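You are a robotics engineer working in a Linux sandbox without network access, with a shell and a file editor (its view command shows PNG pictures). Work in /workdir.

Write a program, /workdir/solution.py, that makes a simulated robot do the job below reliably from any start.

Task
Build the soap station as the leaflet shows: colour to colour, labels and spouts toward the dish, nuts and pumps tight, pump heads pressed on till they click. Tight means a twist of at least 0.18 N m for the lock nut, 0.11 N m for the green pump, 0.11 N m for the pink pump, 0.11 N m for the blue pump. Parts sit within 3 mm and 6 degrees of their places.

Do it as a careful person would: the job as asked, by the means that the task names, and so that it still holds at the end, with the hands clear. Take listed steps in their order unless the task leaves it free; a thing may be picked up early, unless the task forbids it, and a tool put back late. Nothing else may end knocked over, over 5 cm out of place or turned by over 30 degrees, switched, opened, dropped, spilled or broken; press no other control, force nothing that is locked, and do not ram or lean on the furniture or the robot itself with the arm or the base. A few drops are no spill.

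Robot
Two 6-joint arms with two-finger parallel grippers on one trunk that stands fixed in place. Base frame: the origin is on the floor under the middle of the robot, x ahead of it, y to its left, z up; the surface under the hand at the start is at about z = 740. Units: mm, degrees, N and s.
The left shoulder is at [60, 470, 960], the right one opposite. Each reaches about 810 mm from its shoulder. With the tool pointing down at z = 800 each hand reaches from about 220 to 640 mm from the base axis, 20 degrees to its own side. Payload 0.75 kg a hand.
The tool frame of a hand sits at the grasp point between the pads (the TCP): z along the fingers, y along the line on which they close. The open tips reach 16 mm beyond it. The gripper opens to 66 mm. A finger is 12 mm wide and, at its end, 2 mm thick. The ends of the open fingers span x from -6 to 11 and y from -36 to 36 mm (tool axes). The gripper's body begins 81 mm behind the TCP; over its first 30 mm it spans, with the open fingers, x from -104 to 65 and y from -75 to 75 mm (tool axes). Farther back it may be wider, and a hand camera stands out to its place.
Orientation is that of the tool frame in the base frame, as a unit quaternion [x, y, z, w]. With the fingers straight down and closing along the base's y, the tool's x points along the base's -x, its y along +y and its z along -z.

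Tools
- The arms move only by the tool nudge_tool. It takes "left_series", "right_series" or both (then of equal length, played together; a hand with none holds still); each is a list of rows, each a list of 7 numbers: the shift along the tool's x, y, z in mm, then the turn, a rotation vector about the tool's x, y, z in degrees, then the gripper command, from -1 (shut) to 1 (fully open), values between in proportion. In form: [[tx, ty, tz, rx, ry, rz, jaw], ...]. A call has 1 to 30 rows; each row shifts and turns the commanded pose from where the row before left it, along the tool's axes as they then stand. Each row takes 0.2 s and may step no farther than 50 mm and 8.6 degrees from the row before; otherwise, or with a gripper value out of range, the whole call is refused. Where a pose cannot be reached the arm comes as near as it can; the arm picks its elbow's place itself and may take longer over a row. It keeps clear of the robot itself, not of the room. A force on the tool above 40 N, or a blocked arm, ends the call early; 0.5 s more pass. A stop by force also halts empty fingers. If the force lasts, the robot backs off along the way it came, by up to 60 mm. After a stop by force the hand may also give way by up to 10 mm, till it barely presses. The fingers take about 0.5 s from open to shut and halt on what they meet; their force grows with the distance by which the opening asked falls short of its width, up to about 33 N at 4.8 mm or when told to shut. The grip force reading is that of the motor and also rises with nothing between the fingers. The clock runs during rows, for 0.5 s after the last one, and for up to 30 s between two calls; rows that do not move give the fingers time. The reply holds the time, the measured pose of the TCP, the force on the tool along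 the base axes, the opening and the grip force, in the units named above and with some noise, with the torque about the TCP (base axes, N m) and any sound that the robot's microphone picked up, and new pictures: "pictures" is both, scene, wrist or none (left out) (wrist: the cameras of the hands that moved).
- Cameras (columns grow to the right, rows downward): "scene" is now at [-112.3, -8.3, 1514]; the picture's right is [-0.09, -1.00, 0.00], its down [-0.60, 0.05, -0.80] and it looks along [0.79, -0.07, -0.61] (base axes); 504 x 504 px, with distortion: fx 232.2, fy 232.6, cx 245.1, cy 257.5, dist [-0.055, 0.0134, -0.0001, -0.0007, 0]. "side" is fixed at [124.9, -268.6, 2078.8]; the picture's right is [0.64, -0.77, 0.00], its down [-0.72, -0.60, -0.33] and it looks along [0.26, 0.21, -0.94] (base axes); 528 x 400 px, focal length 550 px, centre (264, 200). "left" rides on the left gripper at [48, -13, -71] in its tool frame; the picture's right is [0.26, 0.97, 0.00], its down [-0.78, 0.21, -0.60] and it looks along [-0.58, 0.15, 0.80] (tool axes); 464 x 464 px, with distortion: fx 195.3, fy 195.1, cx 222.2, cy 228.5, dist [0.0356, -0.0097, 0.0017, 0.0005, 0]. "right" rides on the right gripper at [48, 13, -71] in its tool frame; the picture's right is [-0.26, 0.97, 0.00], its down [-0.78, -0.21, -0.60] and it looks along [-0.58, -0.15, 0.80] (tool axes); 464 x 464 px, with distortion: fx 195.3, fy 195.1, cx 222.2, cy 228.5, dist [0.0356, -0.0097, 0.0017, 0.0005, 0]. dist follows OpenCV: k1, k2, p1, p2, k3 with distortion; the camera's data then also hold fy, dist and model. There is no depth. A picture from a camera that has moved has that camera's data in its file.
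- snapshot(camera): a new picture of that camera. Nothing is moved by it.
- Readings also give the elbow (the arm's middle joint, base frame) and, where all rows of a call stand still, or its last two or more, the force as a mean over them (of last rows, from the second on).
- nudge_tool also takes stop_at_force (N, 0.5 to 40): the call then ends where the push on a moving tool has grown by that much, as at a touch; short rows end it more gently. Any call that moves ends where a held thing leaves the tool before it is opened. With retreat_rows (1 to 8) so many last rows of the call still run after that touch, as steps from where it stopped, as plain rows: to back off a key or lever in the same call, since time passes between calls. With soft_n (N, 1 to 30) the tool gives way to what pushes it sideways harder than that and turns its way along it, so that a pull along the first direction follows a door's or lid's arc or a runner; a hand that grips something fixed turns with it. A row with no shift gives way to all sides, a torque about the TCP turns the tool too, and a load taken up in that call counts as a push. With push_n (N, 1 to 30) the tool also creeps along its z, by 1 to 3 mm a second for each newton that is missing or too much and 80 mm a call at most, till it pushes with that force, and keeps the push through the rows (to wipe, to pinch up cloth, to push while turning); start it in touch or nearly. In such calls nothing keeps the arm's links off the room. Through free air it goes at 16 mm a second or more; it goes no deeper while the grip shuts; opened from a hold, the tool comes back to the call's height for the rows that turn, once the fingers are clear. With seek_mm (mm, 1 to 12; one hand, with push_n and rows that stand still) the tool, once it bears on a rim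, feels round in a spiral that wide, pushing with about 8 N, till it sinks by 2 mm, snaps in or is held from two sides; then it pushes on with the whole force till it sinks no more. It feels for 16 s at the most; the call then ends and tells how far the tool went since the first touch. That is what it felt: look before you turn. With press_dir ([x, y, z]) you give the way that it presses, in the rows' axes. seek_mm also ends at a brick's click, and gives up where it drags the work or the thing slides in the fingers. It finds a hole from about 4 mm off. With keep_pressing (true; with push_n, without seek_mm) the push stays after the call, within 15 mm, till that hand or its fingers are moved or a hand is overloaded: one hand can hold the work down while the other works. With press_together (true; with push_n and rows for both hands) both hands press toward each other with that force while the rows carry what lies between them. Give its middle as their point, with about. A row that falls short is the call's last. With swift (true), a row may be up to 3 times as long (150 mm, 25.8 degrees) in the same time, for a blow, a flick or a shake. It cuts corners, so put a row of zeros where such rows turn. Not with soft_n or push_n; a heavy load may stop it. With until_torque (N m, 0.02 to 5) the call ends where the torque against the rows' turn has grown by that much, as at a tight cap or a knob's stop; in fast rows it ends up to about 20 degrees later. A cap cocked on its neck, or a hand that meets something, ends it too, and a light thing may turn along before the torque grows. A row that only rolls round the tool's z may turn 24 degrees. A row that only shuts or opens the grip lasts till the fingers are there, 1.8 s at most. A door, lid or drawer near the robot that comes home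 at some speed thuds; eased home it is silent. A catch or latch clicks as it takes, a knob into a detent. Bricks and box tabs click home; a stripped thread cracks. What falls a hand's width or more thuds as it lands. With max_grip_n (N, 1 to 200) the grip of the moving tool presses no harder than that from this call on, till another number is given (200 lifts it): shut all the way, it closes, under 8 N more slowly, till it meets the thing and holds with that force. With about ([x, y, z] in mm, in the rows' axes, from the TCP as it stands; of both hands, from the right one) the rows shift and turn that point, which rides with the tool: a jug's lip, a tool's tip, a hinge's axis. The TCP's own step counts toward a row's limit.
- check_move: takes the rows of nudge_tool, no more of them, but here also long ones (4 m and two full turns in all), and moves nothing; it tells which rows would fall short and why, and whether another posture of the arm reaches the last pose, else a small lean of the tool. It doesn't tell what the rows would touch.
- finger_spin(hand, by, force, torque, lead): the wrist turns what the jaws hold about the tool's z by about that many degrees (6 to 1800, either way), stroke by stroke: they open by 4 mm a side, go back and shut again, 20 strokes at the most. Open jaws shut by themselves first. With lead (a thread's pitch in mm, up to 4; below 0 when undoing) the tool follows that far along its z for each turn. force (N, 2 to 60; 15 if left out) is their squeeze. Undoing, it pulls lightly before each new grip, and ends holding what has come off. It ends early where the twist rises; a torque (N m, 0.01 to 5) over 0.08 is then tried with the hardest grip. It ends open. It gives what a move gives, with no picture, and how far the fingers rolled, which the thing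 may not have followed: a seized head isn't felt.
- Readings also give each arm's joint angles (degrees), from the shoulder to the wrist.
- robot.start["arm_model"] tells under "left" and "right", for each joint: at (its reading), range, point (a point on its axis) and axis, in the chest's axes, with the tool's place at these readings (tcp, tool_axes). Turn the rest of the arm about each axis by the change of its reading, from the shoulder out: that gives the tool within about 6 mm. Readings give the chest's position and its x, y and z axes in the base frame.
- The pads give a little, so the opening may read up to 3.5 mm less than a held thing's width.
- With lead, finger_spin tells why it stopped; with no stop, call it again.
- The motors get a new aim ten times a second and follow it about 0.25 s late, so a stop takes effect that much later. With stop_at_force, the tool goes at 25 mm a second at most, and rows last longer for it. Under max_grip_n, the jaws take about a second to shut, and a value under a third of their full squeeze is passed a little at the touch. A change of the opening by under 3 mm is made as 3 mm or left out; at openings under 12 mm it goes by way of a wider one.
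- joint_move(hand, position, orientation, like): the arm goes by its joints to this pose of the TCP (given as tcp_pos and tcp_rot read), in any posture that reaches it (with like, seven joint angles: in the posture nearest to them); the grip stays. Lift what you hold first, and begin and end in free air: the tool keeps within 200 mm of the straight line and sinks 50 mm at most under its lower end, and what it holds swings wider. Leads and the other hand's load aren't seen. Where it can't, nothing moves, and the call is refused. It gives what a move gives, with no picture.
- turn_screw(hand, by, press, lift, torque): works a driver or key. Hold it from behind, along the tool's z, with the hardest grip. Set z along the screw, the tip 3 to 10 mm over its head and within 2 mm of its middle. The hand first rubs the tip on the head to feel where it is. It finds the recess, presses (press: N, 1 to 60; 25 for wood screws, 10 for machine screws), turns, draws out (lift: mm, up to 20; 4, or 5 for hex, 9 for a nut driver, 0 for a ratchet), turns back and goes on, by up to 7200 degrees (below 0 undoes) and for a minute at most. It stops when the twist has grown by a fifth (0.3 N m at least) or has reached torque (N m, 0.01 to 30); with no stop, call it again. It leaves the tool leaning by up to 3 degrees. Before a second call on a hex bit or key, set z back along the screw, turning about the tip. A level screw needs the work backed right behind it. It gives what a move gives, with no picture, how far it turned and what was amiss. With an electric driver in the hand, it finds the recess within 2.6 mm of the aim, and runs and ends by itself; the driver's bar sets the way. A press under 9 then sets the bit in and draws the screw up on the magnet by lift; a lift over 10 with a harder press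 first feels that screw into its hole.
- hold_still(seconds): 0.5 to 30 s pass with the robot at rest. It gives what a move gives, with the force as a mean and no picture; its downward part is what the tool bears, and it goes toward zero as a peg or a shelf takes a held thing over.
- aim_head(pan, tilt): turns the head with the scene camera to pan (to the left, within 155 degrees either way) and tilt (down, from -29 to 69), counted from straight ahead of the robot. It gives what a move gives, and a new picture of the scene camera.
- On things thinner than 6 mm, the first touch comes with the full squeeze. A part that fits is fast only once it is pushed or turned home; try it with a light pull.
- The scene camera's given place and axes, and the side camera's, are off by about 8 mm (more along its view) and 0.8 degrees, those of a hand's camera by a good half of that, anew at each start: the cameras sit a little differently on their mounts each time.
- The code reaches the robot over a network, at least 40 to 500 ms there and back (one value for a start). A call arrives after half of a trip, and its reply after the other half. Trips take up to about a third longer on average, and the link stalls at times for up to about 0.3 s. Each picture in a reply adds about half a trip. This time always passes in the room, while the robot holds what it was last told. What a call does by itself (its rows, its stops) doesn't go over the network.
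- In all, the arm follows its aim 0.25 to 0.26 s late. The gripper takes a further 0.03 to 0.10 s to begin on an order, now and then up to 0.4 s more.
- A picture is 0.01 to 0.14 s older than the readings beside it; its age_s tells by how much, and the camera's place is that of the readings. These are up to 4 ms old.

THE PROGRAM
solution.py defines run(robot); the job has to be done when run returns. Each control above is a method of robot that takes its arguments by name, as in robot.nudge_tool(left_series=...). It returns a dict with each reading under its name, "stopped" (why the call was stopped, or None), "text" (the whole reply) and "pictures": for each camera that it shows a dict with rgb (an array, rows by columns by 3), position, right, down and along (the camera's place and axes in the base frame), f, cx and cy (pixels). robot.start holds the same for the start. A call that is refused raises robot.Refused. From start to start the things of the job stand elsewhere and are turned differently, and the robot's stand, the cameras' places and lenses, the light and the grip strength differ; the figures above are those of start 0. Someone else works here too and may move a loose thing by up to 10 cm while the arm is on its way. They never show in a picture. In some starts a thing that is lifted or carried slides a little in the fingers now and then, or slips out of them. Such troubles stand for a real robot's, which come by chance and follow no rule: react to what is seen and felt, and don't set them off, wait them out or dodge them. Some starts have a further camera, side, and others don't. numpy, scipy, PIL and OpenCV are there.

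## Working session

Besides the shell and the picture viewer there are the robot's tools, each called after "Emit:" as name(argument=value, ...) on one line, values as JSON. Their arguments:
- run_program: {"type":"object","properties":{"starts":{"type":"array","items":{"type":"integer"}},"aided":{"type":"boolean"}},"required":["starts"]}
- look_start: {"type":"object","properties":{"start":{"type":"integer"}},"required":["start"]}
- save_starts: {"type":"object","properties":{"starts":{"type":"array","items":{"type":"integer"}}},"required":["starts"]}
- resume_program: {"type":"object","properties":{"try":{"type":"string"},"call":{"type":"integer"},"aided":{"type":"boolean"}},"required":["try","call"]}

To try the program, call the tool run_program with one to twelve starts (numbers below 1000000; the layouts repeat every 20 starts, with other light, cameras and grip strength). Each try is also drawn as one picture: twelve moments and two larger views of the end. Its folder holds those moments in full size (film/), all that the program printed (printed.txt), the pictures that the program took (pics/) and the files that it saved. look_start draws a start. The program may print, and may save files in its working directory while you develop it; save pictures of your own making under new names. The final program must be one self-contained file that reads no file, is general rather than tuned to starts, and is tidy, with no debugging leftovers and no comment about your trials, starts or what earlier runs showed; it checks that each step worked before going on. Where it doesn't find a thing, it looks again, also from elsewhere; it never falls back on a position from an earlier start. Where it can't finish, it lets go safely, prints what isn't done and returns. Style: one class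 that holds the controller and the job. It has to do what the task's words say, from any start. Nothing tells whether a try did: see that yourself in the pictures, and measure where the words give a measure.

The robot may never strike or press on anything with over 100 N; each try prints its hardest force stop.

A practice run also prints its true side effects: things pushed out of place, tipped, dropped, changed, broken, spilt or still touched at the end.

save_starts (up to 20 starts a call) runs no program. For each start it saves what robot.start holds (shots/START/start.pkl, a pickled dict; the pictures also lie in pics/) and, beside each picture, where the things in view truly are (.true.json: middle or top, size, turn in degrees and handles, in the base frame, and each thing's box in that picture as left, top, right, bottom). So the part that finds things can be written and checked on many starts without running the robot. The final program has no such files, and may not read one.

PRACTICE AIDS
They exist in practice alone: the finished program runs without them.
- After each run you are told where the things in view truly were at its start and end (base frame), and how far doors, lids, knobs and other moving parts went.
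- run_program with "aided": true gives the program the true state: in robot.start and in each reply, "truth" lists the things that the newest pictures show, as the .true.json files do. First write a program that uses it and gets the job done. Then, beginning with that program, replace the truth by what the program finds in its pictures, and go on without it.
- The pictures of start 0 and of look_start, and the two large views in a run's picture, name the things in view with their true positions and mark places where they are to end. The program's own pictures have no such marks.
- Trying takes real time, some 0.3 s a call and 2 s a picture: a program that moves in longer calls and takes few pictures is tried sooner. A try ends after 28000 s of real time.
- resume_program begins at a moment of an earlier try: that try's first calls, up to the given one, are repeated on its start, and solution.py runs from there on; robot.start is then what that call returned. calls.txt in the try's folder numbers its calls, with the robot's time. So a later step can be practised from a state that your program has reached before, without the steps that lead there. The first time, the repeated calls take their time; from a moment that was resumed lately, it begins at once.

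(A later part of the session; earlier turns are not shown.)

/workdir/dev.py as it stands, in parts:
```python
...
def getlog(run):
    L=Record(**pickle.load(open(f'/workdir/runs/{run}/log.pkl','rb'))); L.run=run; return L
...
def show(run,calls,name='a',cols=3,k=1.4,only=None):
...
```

```bash
cd /workdir && cat dev_tail.py dev.py t34.py
```

```text
# ======================================================================== development harness
import pickle, time, traceback, base64, zlib
np.set_printoptions(precision=2, suppress=True, linewidth=200)
NAMES = {'soap station stand': 'stand', 'drip dish': 'dish', 'drip grid': 'grid', 'lock bar': 'bar', 'pump bottle tray': 'left tray',
         'soap stand tray': 'right tray', 'soap station leaflet': 'leaflet', 'lock nut': 'nut'}
for _c in COLOURS:
    NAMES.update({_c + ' pump bottle': _c + ' bottle', _c + ' pump': _c + ' pump', _c + ' pump head': _c + ' head'})
LOG = Record(calls=[], fits=[], lines=[], shots=0, t=0.0, states={}, truth={}, quiet=True)


def note(*words):
    LOG.lines.append('%3d %6.1f ' % (len(LOG.calls), LOG.t) + ' '.join(str(w) for w in words))
    if not LOG.quiet:
        print(LOG.lines[-1])


class Logged:
    def __init__(self, robot):
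        self.robot, self.Refused, self.start = robot, robot.Refused, robot.start
        LOG.start = {k: v for k, v in robot.start.items()}

    def __getattr__(self, name):
        if name == 'truth': raise AttributeError(name)
        def call(**args):
            try:
                r = getattr(self.robot, name)(**args)
            except self.Refused as e:
                LOG.calls.append((name, args, str(e))); note('REFUSED', name, e); raise
            light = {k: v for k, v in r.items() if k != 'pictures'}
            light['pictures'] = {c: {**{k: v for k, v in p.items() if k != 'rgb'}, 'sum': int(np.asarray(p['rgb']).sum())} for c, p in r.get('pictures', {}).items()}
            LOG.calls.append((name, args, light)); LOG.t = r.get('time_s', LOG.t)
            if r.get('pictures') and r.get('truth'): self.truth = {i: t for i, t in enumerate(r['truth'])}
            if r.get('stopped'): note('STOPPED', name, r['stopped'])
            known = ('time_s', 'left_', 'right_', 'head pan', 'chest', 'head pan', 'left joints', 'right joints', 'truth', 'text', 'pictures', 'stopped', 'stops so far')
            extra = {k: v for k, v in r.items() if not k.startswith(known)}
            if extra: note(name, extra)
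            return r
        return call


def true_pose(t):
    name = NAMES.get(t['name'], '')
    pose = upright(*t['centre'][:2], t['foot_top_z'][0], t['yaw'])
    if name.endswith('pump'): pose = pose @ shift(z=70)
    if name.endswith('head'): pose = pose @ shift(y=21.5)
    if name.endswith('tray'): pose = pose @ turn(Z, 90)
    return pose




class Dev(SoapStation):
    def match(self, view, model, pose, dependence, behind=(), doubt=0.0):
        fit = super().match(view, model, pose, dependence, behind, doubt)
        fit.name = next((n for n, t in self.things.items() if t.model is model and np.allclose(self.pose_of(t), pose)), 'fingers')
        fit.view, fit.expected, fit.wide = view, inv(self.pose_of(view.arm) @ view.arm.mount) @ pose, np.ndim(doubt) > 0 and np.abs(doubt).max() > 0
        return fit

    def absorb(self, fit, least):
        super().absorb(fit, least); view = fit.view
        LOG.fits.append(dict(call=len(LOG.calls), name=fit.name, arm=view.arm.name, expected=fit.expected, pose=fit.pose, good=fit.good, cov=fit.cov,
                             width=view.arm.width, mount=view.arm.mount, cam=self.pose_of(view.arm) @ view.arm.mount, q=view.arm.q, share=fit.share,
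                             world={n: self.pose_of(t) for n, t in self.things.items()}))
        if fit.count or fit.share: note('   fit', fit.name, ({1: 'SLID', 0.1: 'ok crept'}.get(getattr(fit, 'slid', 0), 'ok ')) if fit.good else 'BAD', 'share %.2f n %d off %.1f' % (fit.share, fit.count, fit.off), fit.away.round(1))
        return fit

    def follow(self, arm, path, look=False, push=None, **options):
        q0, aim0 = arm.q, arm.aim
        view = super().follow(arm, path, look, push, **options)
        if getattr(LOG, 'moves', False): note('      want', path[-1] - q0, 'err', arm.q - path[-1], 'tcp', (self.tool_at(arm, arm.q) - self.tool_at(arm, path[-1]))[:3, 3].round(1))
        return view

    def checkpoint(self, label):
        state = {k: v for k, v in vars(self).items() if k not in ('robot', 'views', 'reply')}
        for t in self.things.values(): t.model = t.kind = None
        LOG.states[len(LOG.calls)] = pickle.dumps(state)
        self.relink()
        note('=====', label)
        if hasattr(self.robot, 'truth'):
            T = self.robot.truth; st = next((true_pose(t) for t in T.values() if NAMES.get(t['name'], '') == 'stand'), None)
            for t in T.values():
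                if st is not None and label.split(' ', 1)[-1].rstrip(' 12') == NAMES.get(t['name'], ''): note('  truth', t['name'], untwist(inv(st) @ true_pose(t)).round(1)[[0, 1, 2, 5]])

    def restore(self, blob):
        vars(self).update(pickle.loads(blob))
        self.relink()

    def relink(self):
        for n, t in self.things.items(): t.model, t.kind = model_of(n), kind_of(n)


def run(robot):
    t0 = time.process_time()
    if STATE:
        job = Dev.__new__(Dev); job.robot, job.views = Logged(robot), []; LOG.calls += [('', {}, '')] * BASE
        job.restore(zlib.decompress(base64.b64decode(STATE))); job.read(robot.start)
    else:
        job = Dev(Logged(robot))
    try:
        experiment(job)
    except Exception:
        note(traceback.format_exc()[-500:]); print(traceback.format_exc()[-150:])
    note('cpu %.0f' % (time.process_time() - t0))
    if LOG.quiet:
        pickle.dump(vars(LOG), open('log.pkl', 'wb')); open('trace.txt', 'w').write('\n'.join(LOG.lines) + '\n')
    return job
import glob
open('/tmp/all.py','w').write('\n'.join(open(_f).read() for _f in sorted(glob.glob('/workdir/src/[a-z]_*.py')))); exec(compile(open('/tmp/all.py').read(),'/tmp/all.py','exec'))
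import pickle, json, time
from tools import load, truth, save, sheet, zoom, pic
np.set_printoptions(precision=2,suppress=True,linewidth=200)
SH={'left':np.array([60,470,960.]),'right':np.array([60,-470,960.])}
def tcp(r,h): return frame(Rotation.from_quat(r[h+'_tcp_rot']).as_matrix(),r[h+'_tcp_pos'])
def draw(view,items,k=3,crop=True,behind=(),size=None):
    S=[project_edges(view,m,p,behind) for m,p in items]; S=[s for s in S if s is not None]
    im=cv2.resize(view.rgb.clip(0,255).astype('uint8'),None,fx=k,fy=k,interpolation=cv2.INTER_CUBIC)
    for s in S:
        o,pl=find_edges(view,s,2)
        for (u,v),a,b in zip(s.uv,o,pl):
            cv2.circle(im,(int((u+.5)*k),int((v+.5)*k)),1,(0,255,255) if b>.2 and abs(a)<1 else (255,0,0),-1)
    if crop and S:
        uv=np.vstack([s.uv for s in S]); c=(uv.min(0)+uv.max(0))/2; r=(uv.max(0)-uv.min(0)).max()/2+12
        im=cv2.getRectSubPix(im,(int(2*r*k),int(2*r*k)),tuple(float(x) for x in (c*k).round()))
    if size: im=cv2.resize(im,(size,size),interpolation=cv2.INTER_AREA if im.shape[0]>size else cv2.INTER_CUBIC)
    return im
def darkmask(view):
    m=(blurred(view,1).max(2)<62).astype('uint8'); m=cv2.morphologyEx(m,cv2.MORPH_OPEN,np.ones((7,7)))
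    view.covered=cv2.dilate(m,np.ones((9,9))).astype('float32')
from scipy.optimize import least_squares
from scipy.spatial import cKDTree
import inspect
def refine_dims(fn,names,obs,rounds=3,fixed={},bias=True):
    """obs: list of [view,pose,cov,behind]; poses are refitted (prior: the given pose), dims updated"""
    g={k:p.default for k,p in inspect.signature(fn).parameters.items()}; g.update(fixed)
    for it in range(rounds):
        M=fn(**g); Ms=[fn(**{**g,k:g[k]+.002}) for k in names]
        n=len(names)+1; H=np.eye(n)*.05; b=np.zeros(n); rms=[]
        if not bias: H[-1,-1]=1e9
        for v,T,cov,beh in obs:
            f=fit_pose(v,M,T,cov,beh,search=False); s=project_edges(v,M,f.pose,beh)
            if s is None: continue
            o,pl=find_edges(v,s,2.5); w=2*s.weight*pl/(1+(o/.9)**2)**2
            A=np.einsum('ni,nij->nj',s.normal,s.motion); B=[]
            for m in Ms:
                P=visible_edges(m,inv(f.pose)[:3,3])[0]; d,i=cKDTree(P).query(s.points)
                B.append(np.where(d<.02,np.einsum('nj,nj->n',A[:,:3],P[i]-s.points)/.002,0))
            B=np.array(B+[(s.cue[:,3]==0)*np.sign(s.cue[:,:3].sum(1).round(3))]).T
            Pi=inv(cov+1e-8*np.eye(6)); away=untwist(inv(T)@f.pose)
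            Haa=inv((A.T*w)@A+Pi); Hab=(A.T*w)@B
            H+=(B.T*w)@B-Hab.T@Haa@Hab; b+=B.T@(w*o)-Hab.T@Haa@(A.T@(w*o)-Pi@away); rms.append(np.sqrt((w*o*o).sum()/w.sum()))
        d=np.linalg.solve(H,b); sd=np.sqrt(np.diag(inv(H)))
        for k,x in zip(names,d): g[k]+=x
        print(' '.join('%s=%.2f(%.2f)'%(k,g[k],e) for k,e in zip(names,sd)),'bias %.2f'%d[-1],'rms %.2f'%np.mean(rms))
    return g
def getlog(run):
    L=Record(**pickle.load(open(f'/workdir/runs/{run}/log.pkl','rb'))); L.run=run; return L
def picture(L,call,cam):
    p=dict(L.calls[call-1][2]['pictures'][cam]); k=sum(1 for c in L.calls[call:] if isinstance(c[2],dict) and cam in c[2]['pictures']); f=sorted(glob.glob(f'/workdir/runs/{L.run}/pics/*_{cam}.png'))[-1-k]
    p['rgb']=cv2.imread(f)[...,::-1]; assert p['rgb'].sum()==p['sum'],f
    return p
def fitview(L,f):
    v=make_view(picture(L,f['call'],f['arm'])); v.arm=Record(width=f['width'],mount=f['mount']); SoapStation.cover(None,v); v.pose=f['cam']; return v
def others(f,name):
    return [(model_of(n),inv(f['cam'])@p) for n,p in f['world'].items() if n!=name]
def show(run,calls,name='a',cols=3,k=1.4,only=None):
    L=getlog(run); ims=[]
    for c in calls:
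        F=[f for f in L.fits if f['call']==c]
        if not F:
            cam=list(L.calls[c-1][2]['pictures'])[0]; ims.append(cv2.resize(picture(L,c,cam)['rgb'].copy(),(int(464*k),)*2)); continue
        v=fitview(L,F[-1]); im=cv2.resize(v.rgb.clip(0,255).astype('uint8'),None,fx=k,fy=k,interpolation=cv2.INTER_CUBIC)
        for f in {f['name']:f for f in F}.values():
            if f['name']=='fingers' or only is not None and f['name'] not in only: continue
            s=project_edges(v,model_of(f['name']),f['pose'],others(f,f['name']))
            if s is None: continue
            o,pl=find_edges(v,s,2)
            for (u,w),a,b in zip(s.uv,o,pl): cv2.circle(im,(int((u+.5)*k),int((w+.5)*k)),1 if k>1.3 else 0,((0,255,255) if f['good'] else (255,255,0)) if b>.2 and abs(a)<1 else (255,0,0),-1)
        cv2.drawContours(im,cv2.findContours(cv2.resize((v.covered>.5).astype('uint8'),im.shape[:2]),0,1)[0],-1,(160,120,0),1)
        ims.append(im)
    sheet(name,ims,cols,1,True,calls)

exec(compile(open('/workdir/dev_tail.py').read(),'dev_tail.py','exec'))
def offline(run,cls=None):
    L=getlog(run); job=(cls or Dev)(Record(start=L.start)); return L,job
def views_of(L,job,first=0,last=9999):
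    for i,(n,a,r) in enumerate(L.calls):
        if not isinstance(r,dict) or not first<=i+1<=last or 'time_s' not in r: continue
        job.read(r)
        for arm in job.arms:
            if arm.name in r['pictures']:
                v=make_view(picture(L,i+1,arm.name)); v.arm=arm; v.q=arm.q; v.call=i+1; v.width=arm.width; job.cover(v)
                job.renew(job.jitter,(.2,.2,.2,.08,.08,.08)); job.loosen(arm.slot[:6],.015); yield v
def closeups(run,items,cols=4,size=330,name='a'):
    """items: (call, thing)"""
    L=getlog(run); ims=[]
    for c,n in items:
        f=[f for f in L.fits if f['call']==c and f['name']==n][-1]; v=fitview(L,f)
        ims.append(draw(v,[(model_of(n),f['pose'])],3,True,others(f,n),size))
    sheet(name,ims,cols,1,True,[c for c,n in items])
from dev import *
import sys
def state(run,call,cls=Dev):
    L=getlog(run); job=cls.__new__(cls); job.robot=None; job.restore(L.states[call]); return job
def culprit(job,arm,tool,width,thing):
    out=[]
    for n,t in job.things.items():
        if t is thing: continue
        P=place(job.pose_of(t),t.model.skin); fr=[arm.base@l for l in links(ORIGIN,job.joints_for(arm,tool)+arm.offset)]
        for part,B in (('fingers',hand_at(tool,width+8)[:2]),('palm',hand_at(tool,width+8)[2:]),('forearm',[(FOREARM_BODY,fr[3])]),('way',[b for z in (15,40,70) for b in hand_at(withdrawn(tool,z),width+8)])):
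            g=gap_to(P,B,6)
            if g<5: out.append('%s-%s %.1f'%(part,n,g))
    return out
def explain(job,step,top=8):
    T=job.things; d=T[step.name]; out=[]
    for arm in job.arms:
        for g in d.kind.grips:
            for yaw in range(0,360,d.model.period or 45):
                goal=T['stand'].pose@step.seat@turn(Z,yaw)
                c=job.awkwardness(arm,(d.pose@g.pose)[None],d.kind.lift)[0],job.awkwardness(arm,(goal@g.pose)[None],job.headroom(d))[0]
                if sum(c)<12: out.append((sum(c)+g.cost,arm,g,goal,c))
    for c,arm,g,goal,cs in sorted(out,key=lambda o:o[0])[:top]: print(arm.name,g.tilt,g.pose[:2,3].round(),np.round(cs,1),culprit(job,arm,d.pose@g.pose,g.width,d),culprit(job,arm,goal@g.pose,g.width,d))
if __name__=='__main__':
    job=state('025_start122',60); job.things['stand'].pose=upright(407.1,80.6,740,88.1); explain(job,job.pending()[0])
    job=state('025_start128',56); job.things['stand'].pose=upright(488.4,78.9,740,-90.5); explain(job,job.pending()[0])
    job=state('025_start128',434); job.things['stand'].pose=upright(506,77.5,740,90); explain(job,job.pending()[0])
```

```bash
cd /workdir && sed -i 's/^    if w\[2\]==.sunk. and .v. not in mode:/    if w[2]=="sunk" and out and "v" not in mode:/; s/^    if w\[2\]==.roll. and .v. not in mode:/    if w[2]=="roll" and out and "v" not in mode:/' tr.py && python tr.py 027_start166 221 385 | grep -v "fit " | cut -c1-170
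```

```text
223 hover [-1.7 -0.5 24.5 0.3 0.3 0] >21.6 >19.1 >16.5 >14.3 >14.2 >14.2 >14.2
231 nudge_tool {'the left tool went since the first touch': [0.6, -0.9, 0.3]}
232 sought [-3 -5.3 15.4 0.2 0.5 -0.2]
237 hover [0.3 0.1 26.6 0.5 0.6 0] >22.9 >19.9 >16.9 >15.8 >15.8 >15.7
244 nudge_tool {'the left tool went since the first touch': [6.7, 8.1, -0.1]}
245 sought [6.5 -14.2 16 -0.3 1.3 0.7]
246 TROUBLE the blue bottle does not go in
254 ===== put blue bottle
254 truth blue pump bottle [-53.8 101.1 75 -174]
254 relay blue bottle 0.4 left 0 [507.7 408 744 0 0 162.6]
261 ===== put blue bottle
261 truth blue pump bottle [286.5 -81 4 78]
261 plan blue bottle 0.1 left 0
268 gripped blue bottle 20.8 of 22 [-0.3 0.2 -1 -0.1 0 -0.3]
275 hover [-0.9 0.5 26.6 -0.1 0.1 0] >23.6 >20.1 >16.6 >12.8 >8.8
281 down [-0.6 -0.6 0.7 -0.2 0.1 0.1]
283 left [-0.9 -0.2 0 0.1 0.1 0.4]
283 ===== put blue bottle
283 truth blue pump bottle [56.4 36 12 1]
286 confirm green bottle share 0.74 [0.1 -1 0.2 -0.2 0 -0.6] share 0.73 [2.7 -1.4 -0.2 -0.3 -1.4 -0.1]
286 confirm pink bottle share 0.76 [0.5 0.1 -0.1 0.1 0 -0.1] share 0.77 [0.8 0.3 -0.3 0.1 -0.2 -0.5]
286 confirm blue bottle share 0.79 [-0.3 0.2 0.3 0.1 -0.1 0.4] share 0.79 [0 0.3 0.5 0.1 -0.3 0.5]
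286 ===== put blue bottle
286 truth blue pump bottle [56.4 36 12 1]
286 plan bar 4 right -30
295 gripped bar 37 of 37.8 [-1.1 0.2 2.1 -0.2 -0.2 0.3]
303 hover [-0.2 -0.9 32 0 -0.4 -0.1] >28.7 >27.4 >26.1 >26.1 >25.1 >25.2
310 STOPPED nudge_tool stopped in row 2 (right hand): it sank and bears again, or is held from two sides; the commanded pose is now the measured one
310 nudge_tool {'the right tool went since the first touch': [0.3, 1.8, -5.4]}
311 sought [3.2 -0.4 23.5 -0.9 -2.5 0.2]
312 STOPPED nudge_tool stopped in row 2 (right hand): it sank and bears again, or is held from two sides; the commanded pose is now the measured one
312 nudge_tool {'the right tool went since the first touch': [1.5, 0.5, -2.1]}
313 sought [5.1 -6 17.4 -2.9 -5.1 1.1]
314 down [5.9 -8.5 22.4 -1.4 -1.1 0.7]
316 STOPPED nudge_tool stopped in row 3 (right hand): the force on the tool passed its limit at 40 N (the readings are from after the stop); the commanded
316 TROUBLE the right arm was stopped: stopped in row 3 (right hand): the force on the tool passed its limit at 40 N (the readings are from after the stop
320 STOPPED nudge_tool stopped in row 3 (right hand): the force on the tool passed its limit at 40 N (the readings are from after the stop); the commanded
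320 TROUBLE the right arm was stopped: stopped in row 3 (right hand): the force on the tool passed its limit at 40 N (the readings are from after the stop
324 STOPPED nudge_tool stopped in row 3 (right hand): the force on the tool passed its limit at 40 N (the readings are from after the stop); the commanded
324 TROUBLE the right arm was stopped: stopped in row 3 (right hand): the force on the tool passed its limit at 40 N (the readings are from after the stop
327 STOPPED nudge_tool stopped in row 6 (right hand): the held thing left the tool; the commanded pose is now the measured one
327 TROUBLE the right arm was stopped: stopped in row 6 (right hand): the held thing left the tool; the commanded pose is now the measured one
335 locate stand share 0.61 n 703 [406.6 80.7 746.9 -2.7 2.1 101.7] 0
340 locate bar share 0.22 n 201 [281.1 189.1 735.4 0.7 -0.4 90.2] 0
340 locate bar share 0.15 n 146 [278 134.6 751.8 0.1 -0.2 90.2] 8
340 locate bar share 0.14 n 139 [277.9 138.1 756.1 0 0.1 90] 14
340 locate bar share 0.08 n 68 [278.9 208.3 778 0.2 -0.1 88.6] 21
340 locate bar share 0.14 n 61 [410.2 88.9 768.6 -0.6 0.3 99.2] 28
345 locate bar share 0.09 n 59 [277.4 156.2 742 1.2 -1.1 91.6] 0
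345 locate bar share 0.19 n 104 [285.3 108.9 767.9 0.4 -0.3 89.8] 8
345 locate bar share 0.21 n 128 [287.2 121.4 775.1 0.6 -0.5 89.4] 14
345 locate bar share 0.33 n 68 [285.7 16.5 777.7 0.1 0 89.7] 21
345 locate bar share 0.35 n 66 [286.2 4.3 782.5 -0.1 0.2 89.5] 28
351 locate bar share 0.19 n 196 [281.6 -95 739.6 0.2 -0.1 90.1] 0
351 locate bar share 0.17 n 104 [479 97.3 760 -1.5 1.2 103] 8
351 locate bar share 0.12 n 48 [461.9 174.7 756.5 -0.2 0.2 104.9] 14
351 locate bar share 0.13 n 41 [399.1 213.3 778.4 0.1 0 103.1] 21
351 locate bar share 0.13 n 40 [406.1 201.3 774.2 0.8 -0.5 103.7] 28
358 locate bar share 0.12 n 117 [276.4 268.6 740.7 0.2 -0.1 90.1] 0
358 locate bar share 0.25 n 102 [417.4 189.4 768.5 0 -0.1 13.4] 14
358 locate bar share 0.20 n 112 [376.9 178.7 777.8 0 0.1 11.5] 21
358 locate bar share 0.19 n 97 [393.7 182.2 771.6 -0.1 -0.1 11.5] 28
363 locate bar share 0.59 n 164 [693.8 -61 738.6 -0.2 -0.2 91.2] 0
363 locate bar share 0.09 n 89 [488.5 64.8 762.6 -0.4 0.3 101.3] 8
363 locate bar share 0.22 n 193 [453.6 84.7 767.2 0.6 -0.2 101.3] 14
363 locate bar share 0.22 n 199 [454.6 81.9 776.4 0.2 0.2 101.3] 21
363 locate bar share 0.13 n 73 [439.6 -10.4 770.8 0.2 0.1 14.7] 28
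363 ===== put bar
363 truth lock bar [3.2 34.1 98 0]
363 stuck bar
363 ===== put bar
363 truth lock bar [3.2 34.1 98 0]
363 TROUBLE the bar cannot be moved to a better place
370 locate stand share 0.76 n 1043 [405.2 81.6 745.1 -2.5 3.1 101.7] 0
376 locate bar share 0.49 n 203 [693.2 6.3 736.4 0 -0.2 91.4] 0
382 locate bar share 0.52 n 219 [690.9 11.5 734.5 -0.3 -0.3 91.1] 0
382 ===== put bar
382 truth lock bar [3.2 34.1 98 0]
382 TROUBLE the bar cannot be moved to a better place
```

```bash
cd /workdir && python tr.py 027_start166 210 232 f | cut -c1-150;  python tr.py 027_start166 296 330 fv | cut -c1-150; python -c "
from dev import *
show('027_start166',[219,223,237,301,303,330],cols=3,k=1.3)"
```

```text
210 fit stand ok share 0.80 n 269 off 0.8 [0.1 -0.1 -0.2 0 -0.1 0.1]
210 fit blue bottle BAD share 0.48 n 32 off 0.6 [0 0 0 0 -0.1 0.2]
210 hover [0.4 0.7 25.1 0 0 -0.6] >21 >16.4 >14.8 >14.6 >14.5 >13.9
217 nudge_tool {'the left tool went since the first touch': [-4.8, -1.5, -0.7]}
218 sought [-2 4.3 13.5 -0.9 -0.5 0.6]
221 fit stand ok share 0.82 n 262 off 0.6 [0.1 0 0 0 -0.1 0]
221 fit blue bottle BAD share 0.35 n 24 off 0.5 [0 0 0.1 0.1 0 0.2]
222 fit stand ok share 0.80 n 269 off 0.7 [-0.1 0.1 -0.1 0 -0.1 0]
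222 fit blue bottle BAD share 0.35 n 23 off 0.6 [0 0 0.1 0.1 -0.1 0.3]
223 fit stand ok share 0.80 n 266 off 0.5 [-0.1 -0.2 0 0 0 0]
223 fit blue bottle BAD share 0.34 n 23 off 0.6 [-0.1 0.2 0.1 0.2 0 0.2]
223 hover [-1.7 -0.5 24.5 0.3 0.3 0] >21.6 >19.1 >16.5 >14.3 >14.2 >14.2 >14.2
231 nudge_tool {'the left tool went since the first touch': [0.6, -0.9, 0.3]}
232 sought [-3 -5.3 15.4 0.2 0.5 -0.2]
296 fit bar ok share 0.84 n 175 off 1.1 [0.3 0.1 0.5 0.2 -0.1 -0.2]
298 fit stand ok share 0.98 n 146 off 1 [-0.3 0.2 0.3 -0.1 0.1 0]
298 fit bar ok share 0.94 n 194 off 0.5 [0.1 0 0 -0.1 0.1 0]
300 fit stand ok share 1.00 n 150 off 1.2 [-0.3 0.3 0 -0.1 0.1 0]
300 fit bar ok share 0.96 n 199 off 0.2 [0 0 0 0 0 0]
302 fit stand ok share 0.97 n 143 off 1 [0 -0.2 0.4 -0.1 0 0]
302 fit pink bottle BAD share 1.00 n 9 off 1.1 [0 -0.2 0 0.1 0 0]
302 fit blue bottle BAD share 0.80 n 10 off 0.9 [0 -0.3 0 0.1 0 0]
302 fit bar ok share 0.96 n 198 off 0.4 [0 0 0 -0.1 0.1 0]
303 fit stand ok share 0.98 n 148 off 0.6 [0 0 0.2 -0.1 0 0.1]
303 fit bar ok share 0.96 n 199 off 0.3 [0 0 0.1 0 0 0]
303 hover [-0.2 -0.9 32 0 -0.4 -0.1]
304 sunk [-0.8 0 28.7 0.1 -0.4 -0.2]
305 sunk [0.1 0 27.4 0 -0.9 -0.2]
306 sunk [0.1 -0.2 26.1 -0.2 -0.9 -0.3]
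307 sunk [0.2 -0.4 26.1 -0.3 -0.9 -0.3]
308 sunk [1.3 -0.8 25.1 -0.4 -1.5 -0.5]
309 sunk [1.2 -0.1 25.2 -0.5 -1.5 0.1]
310 STOPPED nudge_tool stopped in row 2 (right hand): it sank and bears again, or is held from two sides; the commanded pose is now the measured one
310 nudge_tool {'the right tool went since the first touch': [0.3, 1.8, -5.4]}
311 sought [3.2 -0.4 23.5 -0.9 -2.5 0.2]
312 STOPPED nudge_tool stopped in row 2 (right hand): it sank and bears again, or is held from two sides; the commanded pose is now the measured one
312 nudge_tool {'the right tool went since the first touch': [1.5, 0.5, -2.1]}
313 sought [5.1 -6 17.4 -2.9 -5.1 1.1]
314 down [5.9 -8.5 22.4 -1.4 -1.1 0.7]
316 STOPPED nudge_tool stopped in row 3 (right hand): the force on the tool passed its limit at 40 N (the readings are from after the stop); the comma
316 TROUBLE the right arm was stopped: stopped in row 3 (right hand): the force on the tool passed its limit at 40 N (the readings are from after the 
320 STOPPED nudge_tool stopped in row 3 (right hand): the force on the tool passed its limit at 40 N (the readings are from after the stop); the comma
320 TROUBLE the right arm was stopped: stopped in row 3 (right hand): the force on the tool passed its limit at 40 N (the readings are from after the 
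324 STOPPED nudge_tool stopped in row 3 (right hand): the force on the tool passed its limit at 40 N (the readings are from after the stop); the comma
324 TROUBLE the right arm was stopped: stopped in row 3 (right hand): the force on the tool passed its limit at 40 N (the readings are from after the 
327 STOPPED nudge_tool stopped in row 6 (right hand): the held thing left the tool; the commanded pose is now the measured one
327 TROUBLE the right arm was stopped: stopped in row 6 (right hand): the held thing left the tool; the commanded pose is now the measured oneTraceback (most recent call last):
  File "<string>", line 3, in <module>
    show('027_start166',[219,223,237,301,303,330],cols=3,k=1.3)
    ~~~~^^^^^^^^^^^^^^^^^^^^^^^^^^^^^^^^^^^^^^^^^^^^^^^^^^^^^^^
  File "/workdir/dev.py", line 64, in show
    cam=list(L.calls[c-1][2]['pictures'])[0]; ims.append(cv2.resize(picture(L,c,cam)['rgb'].copy(),(int(464*k),)*2)); continue
        ~~~~~~~~~~~~~~~~~~~~~~~~~~~~~~~~~^^^
IndexError: list index out of range
```

View /workdir/v/a.png

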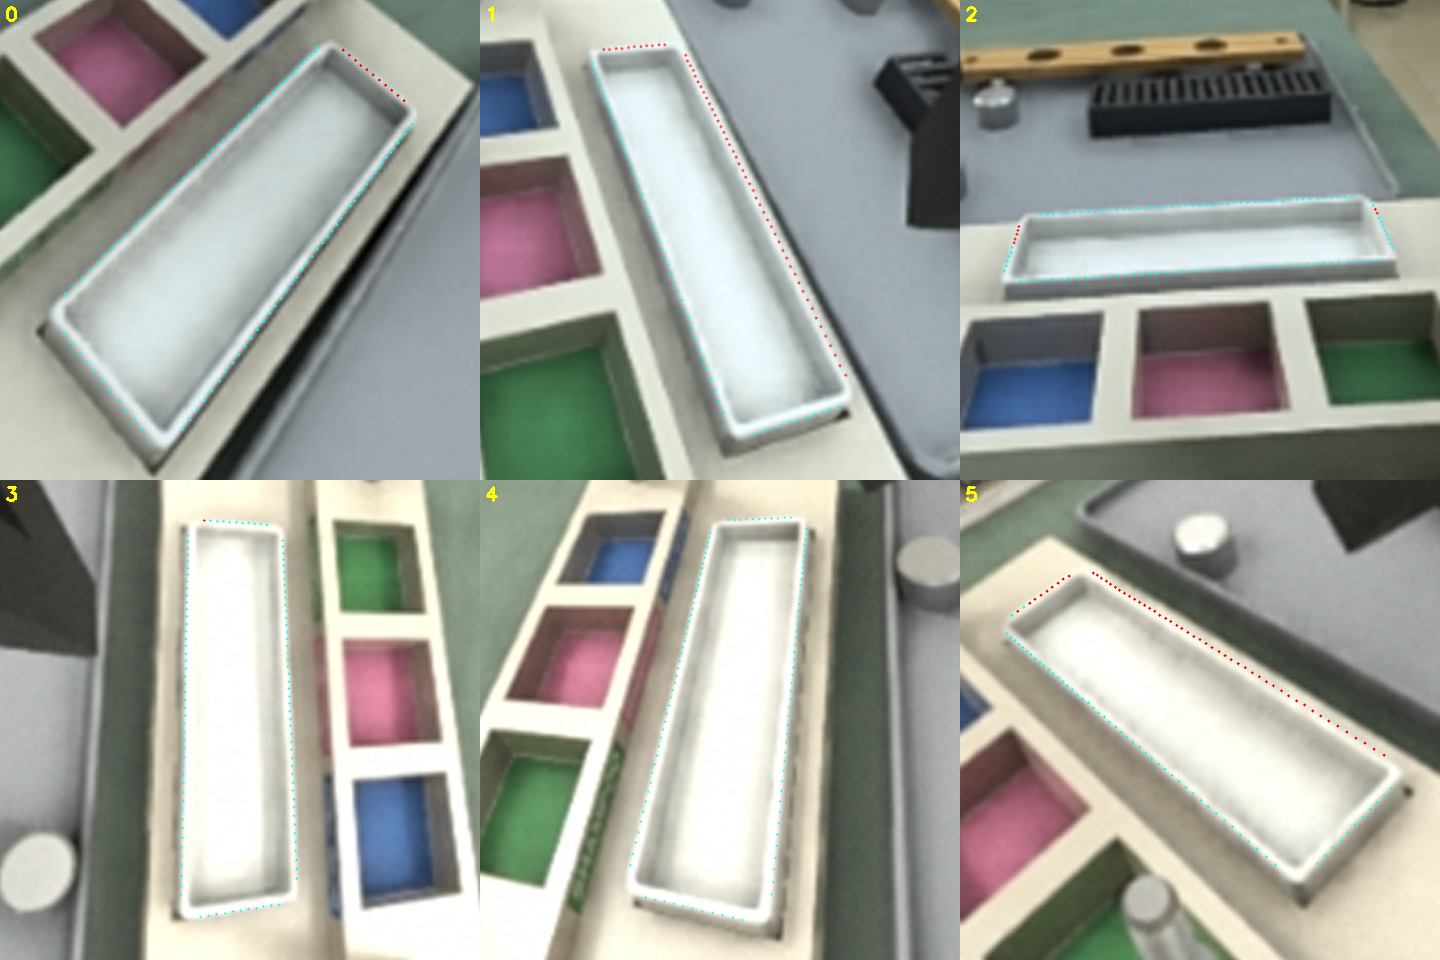

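```bash
cd /workdir && python tr.py 027_start166 170 210 f | cut -c1-150;  python -c "
from dev import *
L=getlog('027_start166'); print(sorted({f['call'] for f in L.fits if 180<f['call']<336}))
show('027_start166',[198,210,223,275,303,330],cols=3,k=1.1)"
```

```text
170 sunk [-0.4 2.7 20.2 0.3 0.3 0] >16 >13 >9.3
174 down [-0.3 0.4 -0.5 -0.1 0.1 0.2]
176 fit stand ok share 0.92 n 241 off 0.7 [0 0 0.1 -0.1 -0.1 0]
176 fit pink bottle ok share 0.75 n 63 off 0.8 [-0.1 0.3 -0.2 0.1 0.1 0.5]
176 left [-0.1 0.3 -0.1 0.1 0.1 0.5]
176 ===== put pink bottle
176 truth pink pump bottle [0.4 36 12 1]
176 plan blue bottle 0.5 left 0
177 fit blue bottle ok share 0.60 n 63 off 0.7 [0.9 0.4 -0.1 -0.2 -0.2 0.1]
179 fit blue bottle ok share 0.52 n 53 off 0.7 [0.2 0.1 0.1 0 -0.2 -0.1]
182 fit blue bottle ok share 0.50 n 52 off 0.5 [0.1 -0.1 0.3 0 0.1 0.2]
183 gripped blue bottle 21 of 22 [-0.2 -0.5 -1.2 0 0.2 -0.2]
184 fit blue bottle ok crept share 0.67 n 48 off 2 [-0.5 3.5 -1.2 2.1 0.3 0.3]
186 fit stand ok share 0.89 n 278 off 1 [0.2 -0.4 0.1 -0.1 -0.1 0.1]
186 fit blue bottle ok crept share 0.56 n 39 off 1.8 [-2.3 3.7 -0.6 1.8 1 0.3]
188 fit stand ok share 0.82 n 266 off 1.1 [0 0.3 -0.3 0 -0.1 0]
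188 fit blue bottle ok share 0.55 n 38 off 0.7 [-0.1 0.1 -0.3 0 -0.1 0.1]
190 fit stand ok share 0.87 n 271 off 1.2 [0.4 -0.2 0.1 -0.1 -0.1 0]
190 fit blue bottle ok share 0.55 n 38 off 0.5 [0 0 -0.2 0 -0.1 0]
192 fit stand ok share 0.78 n 257 off 0.9 [0 0.1 0 -0.1 -0.1 0]
192 fit blue bottle ok share 0.54 n 38 off 0.5 [0 0 -0.1 0 -0.1 0]
192 hover [0.4 -0.5 25.4 -0.1 -0.2 0] >22.1 >18.6 >16.9 >16.8 >16.5 >16.4
199 nudge_tool {'the left tool went since the first touch': [-8.8, -5.6, -3.3]}
200 sought [-7.2 7.1 13.3 -0.3 0.3 0]
201 down [-7.5 6.3 12.9 -0.7 0.5 -0.1]
202 nudge_tool {'the left tool went since the first touch': [10, 6.7, 1.3]}
203 sought [-1 -3.6 14.9 0.1 0.7 1]
206 fit stand ok share 0.87 n 272 off 0.8 [-0.1 0 0.2 -0.1 0 0]
206 fit blue bottle SLID share 0.51 n 34 off 1.6 [-3 3.4 0.7 1 0.9 1.6]
208 fit stand ok share 0.83 n 269 off 0.9 [-0.3 0.1 0.1 0 0 0]
208 fit blue bottle ok share 0.48 n 32 off 0.8 [0 0.1 -0.1 0 -0.2 0.4]
210 fit stand ok share 0.80 n 269 off 0.8 [0.1 -0.1 -0.2 0 -0.1 0.1]
210 fit blue bottle BAD share 0.48 n 32 off 0.6 [0 0 0 0 -0.1 0.2]
210 hover [0.4 0.7 25.1 0 0 -0.6]
[182, 184, 186, 188, 190, 192, 206, 208, 210, 221, 222, 223, 235, 236, 237, 250, 251, 252, 253, 254, 255, 259, 260, 261, 262, 264, 267, 269, 270, 272, 274, 275, 283, 284, 285, 286, 288, 290, 293, 296, 298, 300, 302, 303, 331, 332, 333, 334, 335]Traceback (most recent call last):
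  File "<string>", line 4, in <module>
    show('027_start166',[198,210,223,275,303,330],cols=3,k=1.1)
    ~~~~^^^^^^^^^^^^^^^^^^^^^^^^^^^^^^^^^^^^^^^^^^^^^^^^^^^^^^^
  File "/workdir/dev.py", line 64, in show
    cam=list(L.calls[c-1][2]['pictures'])[0]; ims.append(cv2.resize(picture(L,c,cam)['rgb'].copy(),(int(464*k),)*2)); continue
        ~~~~~~~~~~~~~~~~~~~~~~~~~~~~~~~~~^^^
IndexError: list index out of range
```

```bash
cd /workdir && python -c "
from dev import *
show('027_start166',[182,184,186,192,275,303],cols=3,k=1.25)"
```

```text
(no output)
```

View /workdir/v/a.png

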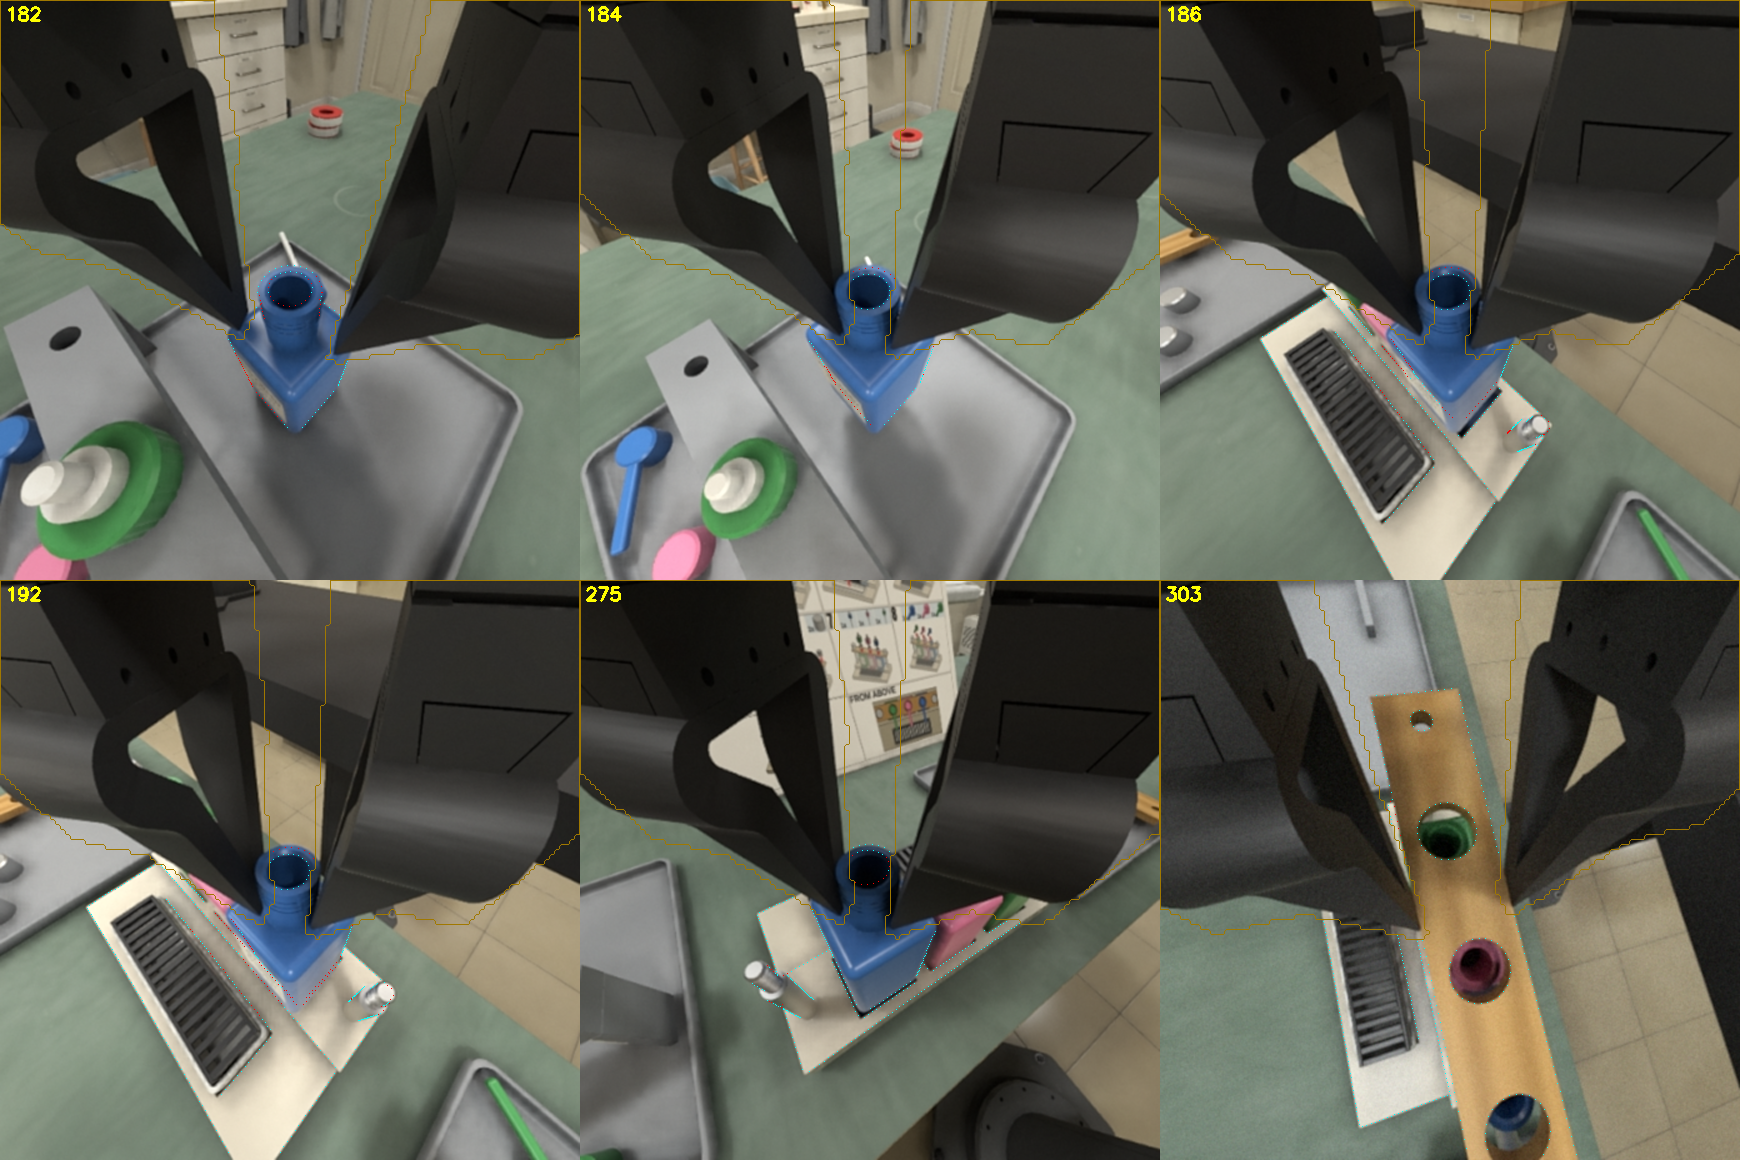

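```bash
cd /workdir && cat > q8.py <<'E'
import glob,re,sys,collections
res=collections.defaultdict(list)
for f in sorted(glob.glob('runs/02[5-9]_*/trace.txt')+glob.glob('runs/0[3-9]*/trace.txt')):
    if len(sys.argv)>1 and not any(a in f for a in sys.argv[1:]): continue
    cur=None
    for l in open(f):
        w=l.split()
        if len(w)<3 or not w[0].isdigit(): continue
        if w[2]=='plan': cur=[' '.join(w[3:-3]),f[5:17],w[0],'']; res[[k for k in cur[0].split() if k in('dish','grid','bottle','bar','nut','pump','head')][0]].append(cur)
        if cur is None: continue
        if w[2] in('hover','sought','down','left'):
            v=[float(x) for x in re.findall(r'-?\d+\.?\d*',l.split('[')[1])]
            cur[3]+={'hover':' H','sought':' S(%.0f,%.0f,%.0f)'%tuple(v[:3]),'down':' d%.0f'%v[2],'left':' ok'}[w[2]]
            if w[2]=='left': cur=None
        elif w[2]=='TROUBLE': cur[3]+=' !'+' '.join(w[-3:])[:20]; cur=None
for k,v in res.items():
    plain=[c for c in v if 'S' not in c[3] and '!' not in c[3]]
    print(k,len(v),'plain',len(plain))
    for c in v:
        if c not in plain: print('   ',*c)
E
python q8.py | cut -c1-220
```

```text
dish 26 plain 7
    dish 025_start134 66  H H H H H H H H !not go in
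    dish 026_start144 52  H S(2,1,-1) d-1 ok
    dish 026_start144 76  !in the fingers
    dish 026_start144 121  !the measured one
    dish 026_start144 141  !where it was
    dish 026_start144 169  !where it was
    dish 026_start144 180  !where it was
    dish 026_start148 71  H S(1,-2,-0) d0 ok
    dish 026_start150 26  H d2 S(3,0,-0) d2 ok
    dish 026_start153 69  H S(3,-1,2) d1 ok
    dish 026_start157 47  H S(3,1,-1) d-1 ok
    dish 027_start161 48  H S(3,-1,6) H S(2,0,5) S(2,-4,4) H S(2,1,3) d2 ok
    dish 027_start162 32  H S(3,0,7) H S(1,-1,4) S(2,0,2) d-0 ok
    dish 027_start164 46  H S(-3,2,-1) d-1 ok
    dish 027_start166 54  H S(1,-2,-0) d-0 ok
    dish 027_start168 310  H S(2,-0,1) d-1 ok
    dish 027_start170 33  H S(2,0,2) d4 S(2,-1,-0) d-0 ok
    dish 027_start171 328  H S(4,-1,-2) d-2 ok
    dish 027_start176 57  H S(4,-1,0) d6 H S(-0,1,-1) d-1 ok
grid 19 plain 15
    grid 026_start140 106  H S(-0,-2,7) S(7,-5,1) d2 H S(-1,0,8) H S(3,-1,2) d3 S(3,1,7) H S(-2,1,3) d3 S(-7,1,3) !not go in
    grid 026_start150 56  H S(-4,-1,-0) d-0 ok
    grid 027_start162 94  H S(-1,-7,13) S(1,-9,1) d2 ok
    grid 027_start164 76  H S(3,1,6) S(1,0,0) d1 ok
bottle 43 plain 33
    green bottle 025_start121 133  H H H H H H H H !not go in
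    blue bottle 026_start140 280  H S(-1,-4,1) d1 ok
    green bottle 026_start153 117  !bottle has moved
    blue bottle 026_start153 215  !bottle has moved
    blue bottle 026_start153 237  !where it was
    blue bottle 026_start153 248  H S(13,2,17) H S(-7,4,14) S(-13,11,13) H S(-1,2,13) H S(3,-1,15) !not go in
    blue bottle 026_start153 328  H S(1,0,15) S(-1,4,15) H S(-1,0,14) H S(-4,5,14) S(-8,8,16) H S(-5,9,14) S(-11,13,3) d2 !not go in
    blue bottle 027_start166 176  H S(-7,7,13) d13 S(-1,-4,15) H S(-2,4,14) H S(-3,-5,15) H S(7,-14,16) !not go in
    pink bottle 027_start176 149  H S(-2,-2,17) S(4,1,14) H d-1 ok
    green bottle 027_start179 124  H S(-4,-13,18) H d1 ok
bar 11 plain 3
    bar 026_start140 312  !the measured one
    bar 026_start140 335  H S(1,-1,20) S(1,-2,20) H d0 ok
    bar 027_start161 196  H S(-5,-5,28) H S(8,-1,27) H d0 ok
    bar 027_start162 228  H d12 S(-0,-2,12) d12 H d2 ok
    bar 027_start164 199  H S(-1,-2,28) H d0 ok
    bar 027_start166 286  H S(3,-0,24) S(5,-6,17) d22 !the measured one
    bar 027_start170 162  H S(0,-1,12) d13 S(1,-0,1) d-2 ok
    bar 027_start176 217  !where it was
nut 19 plain 12
    nut 2 026_start157 241  H S(3,-1,10) d10 ok
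    nut 2 027_start161 275  H S(2,-1,12) S(15,-9,14) H S(3,-3,12) S(7,-6,14) H S(3,-2,8) d18 H S(6,4,6) d6 ok
    nut 1 027_start162 273  !where it was
    nut 2 027_start162 307  H S(-0,2,10) d22 H d9 ok
    nut 2 027_start164 257  !where it was
    nut 2 027_start170 352  H S(11,1,11) H S(11,10,10) d10 ok
    nut 1 027_start176 251  H S(0,2,10) d16 H d9 ok
pump 23 plain 23
head 20 plain 17
    green head 026_start140 756  H S(-0,-3,4) d4 ok
    pink head 026_start140 793  H S(-2,-4,0) d0 ok
    green head 027_start170 719  H S(-0,1,5) d5 ok
```

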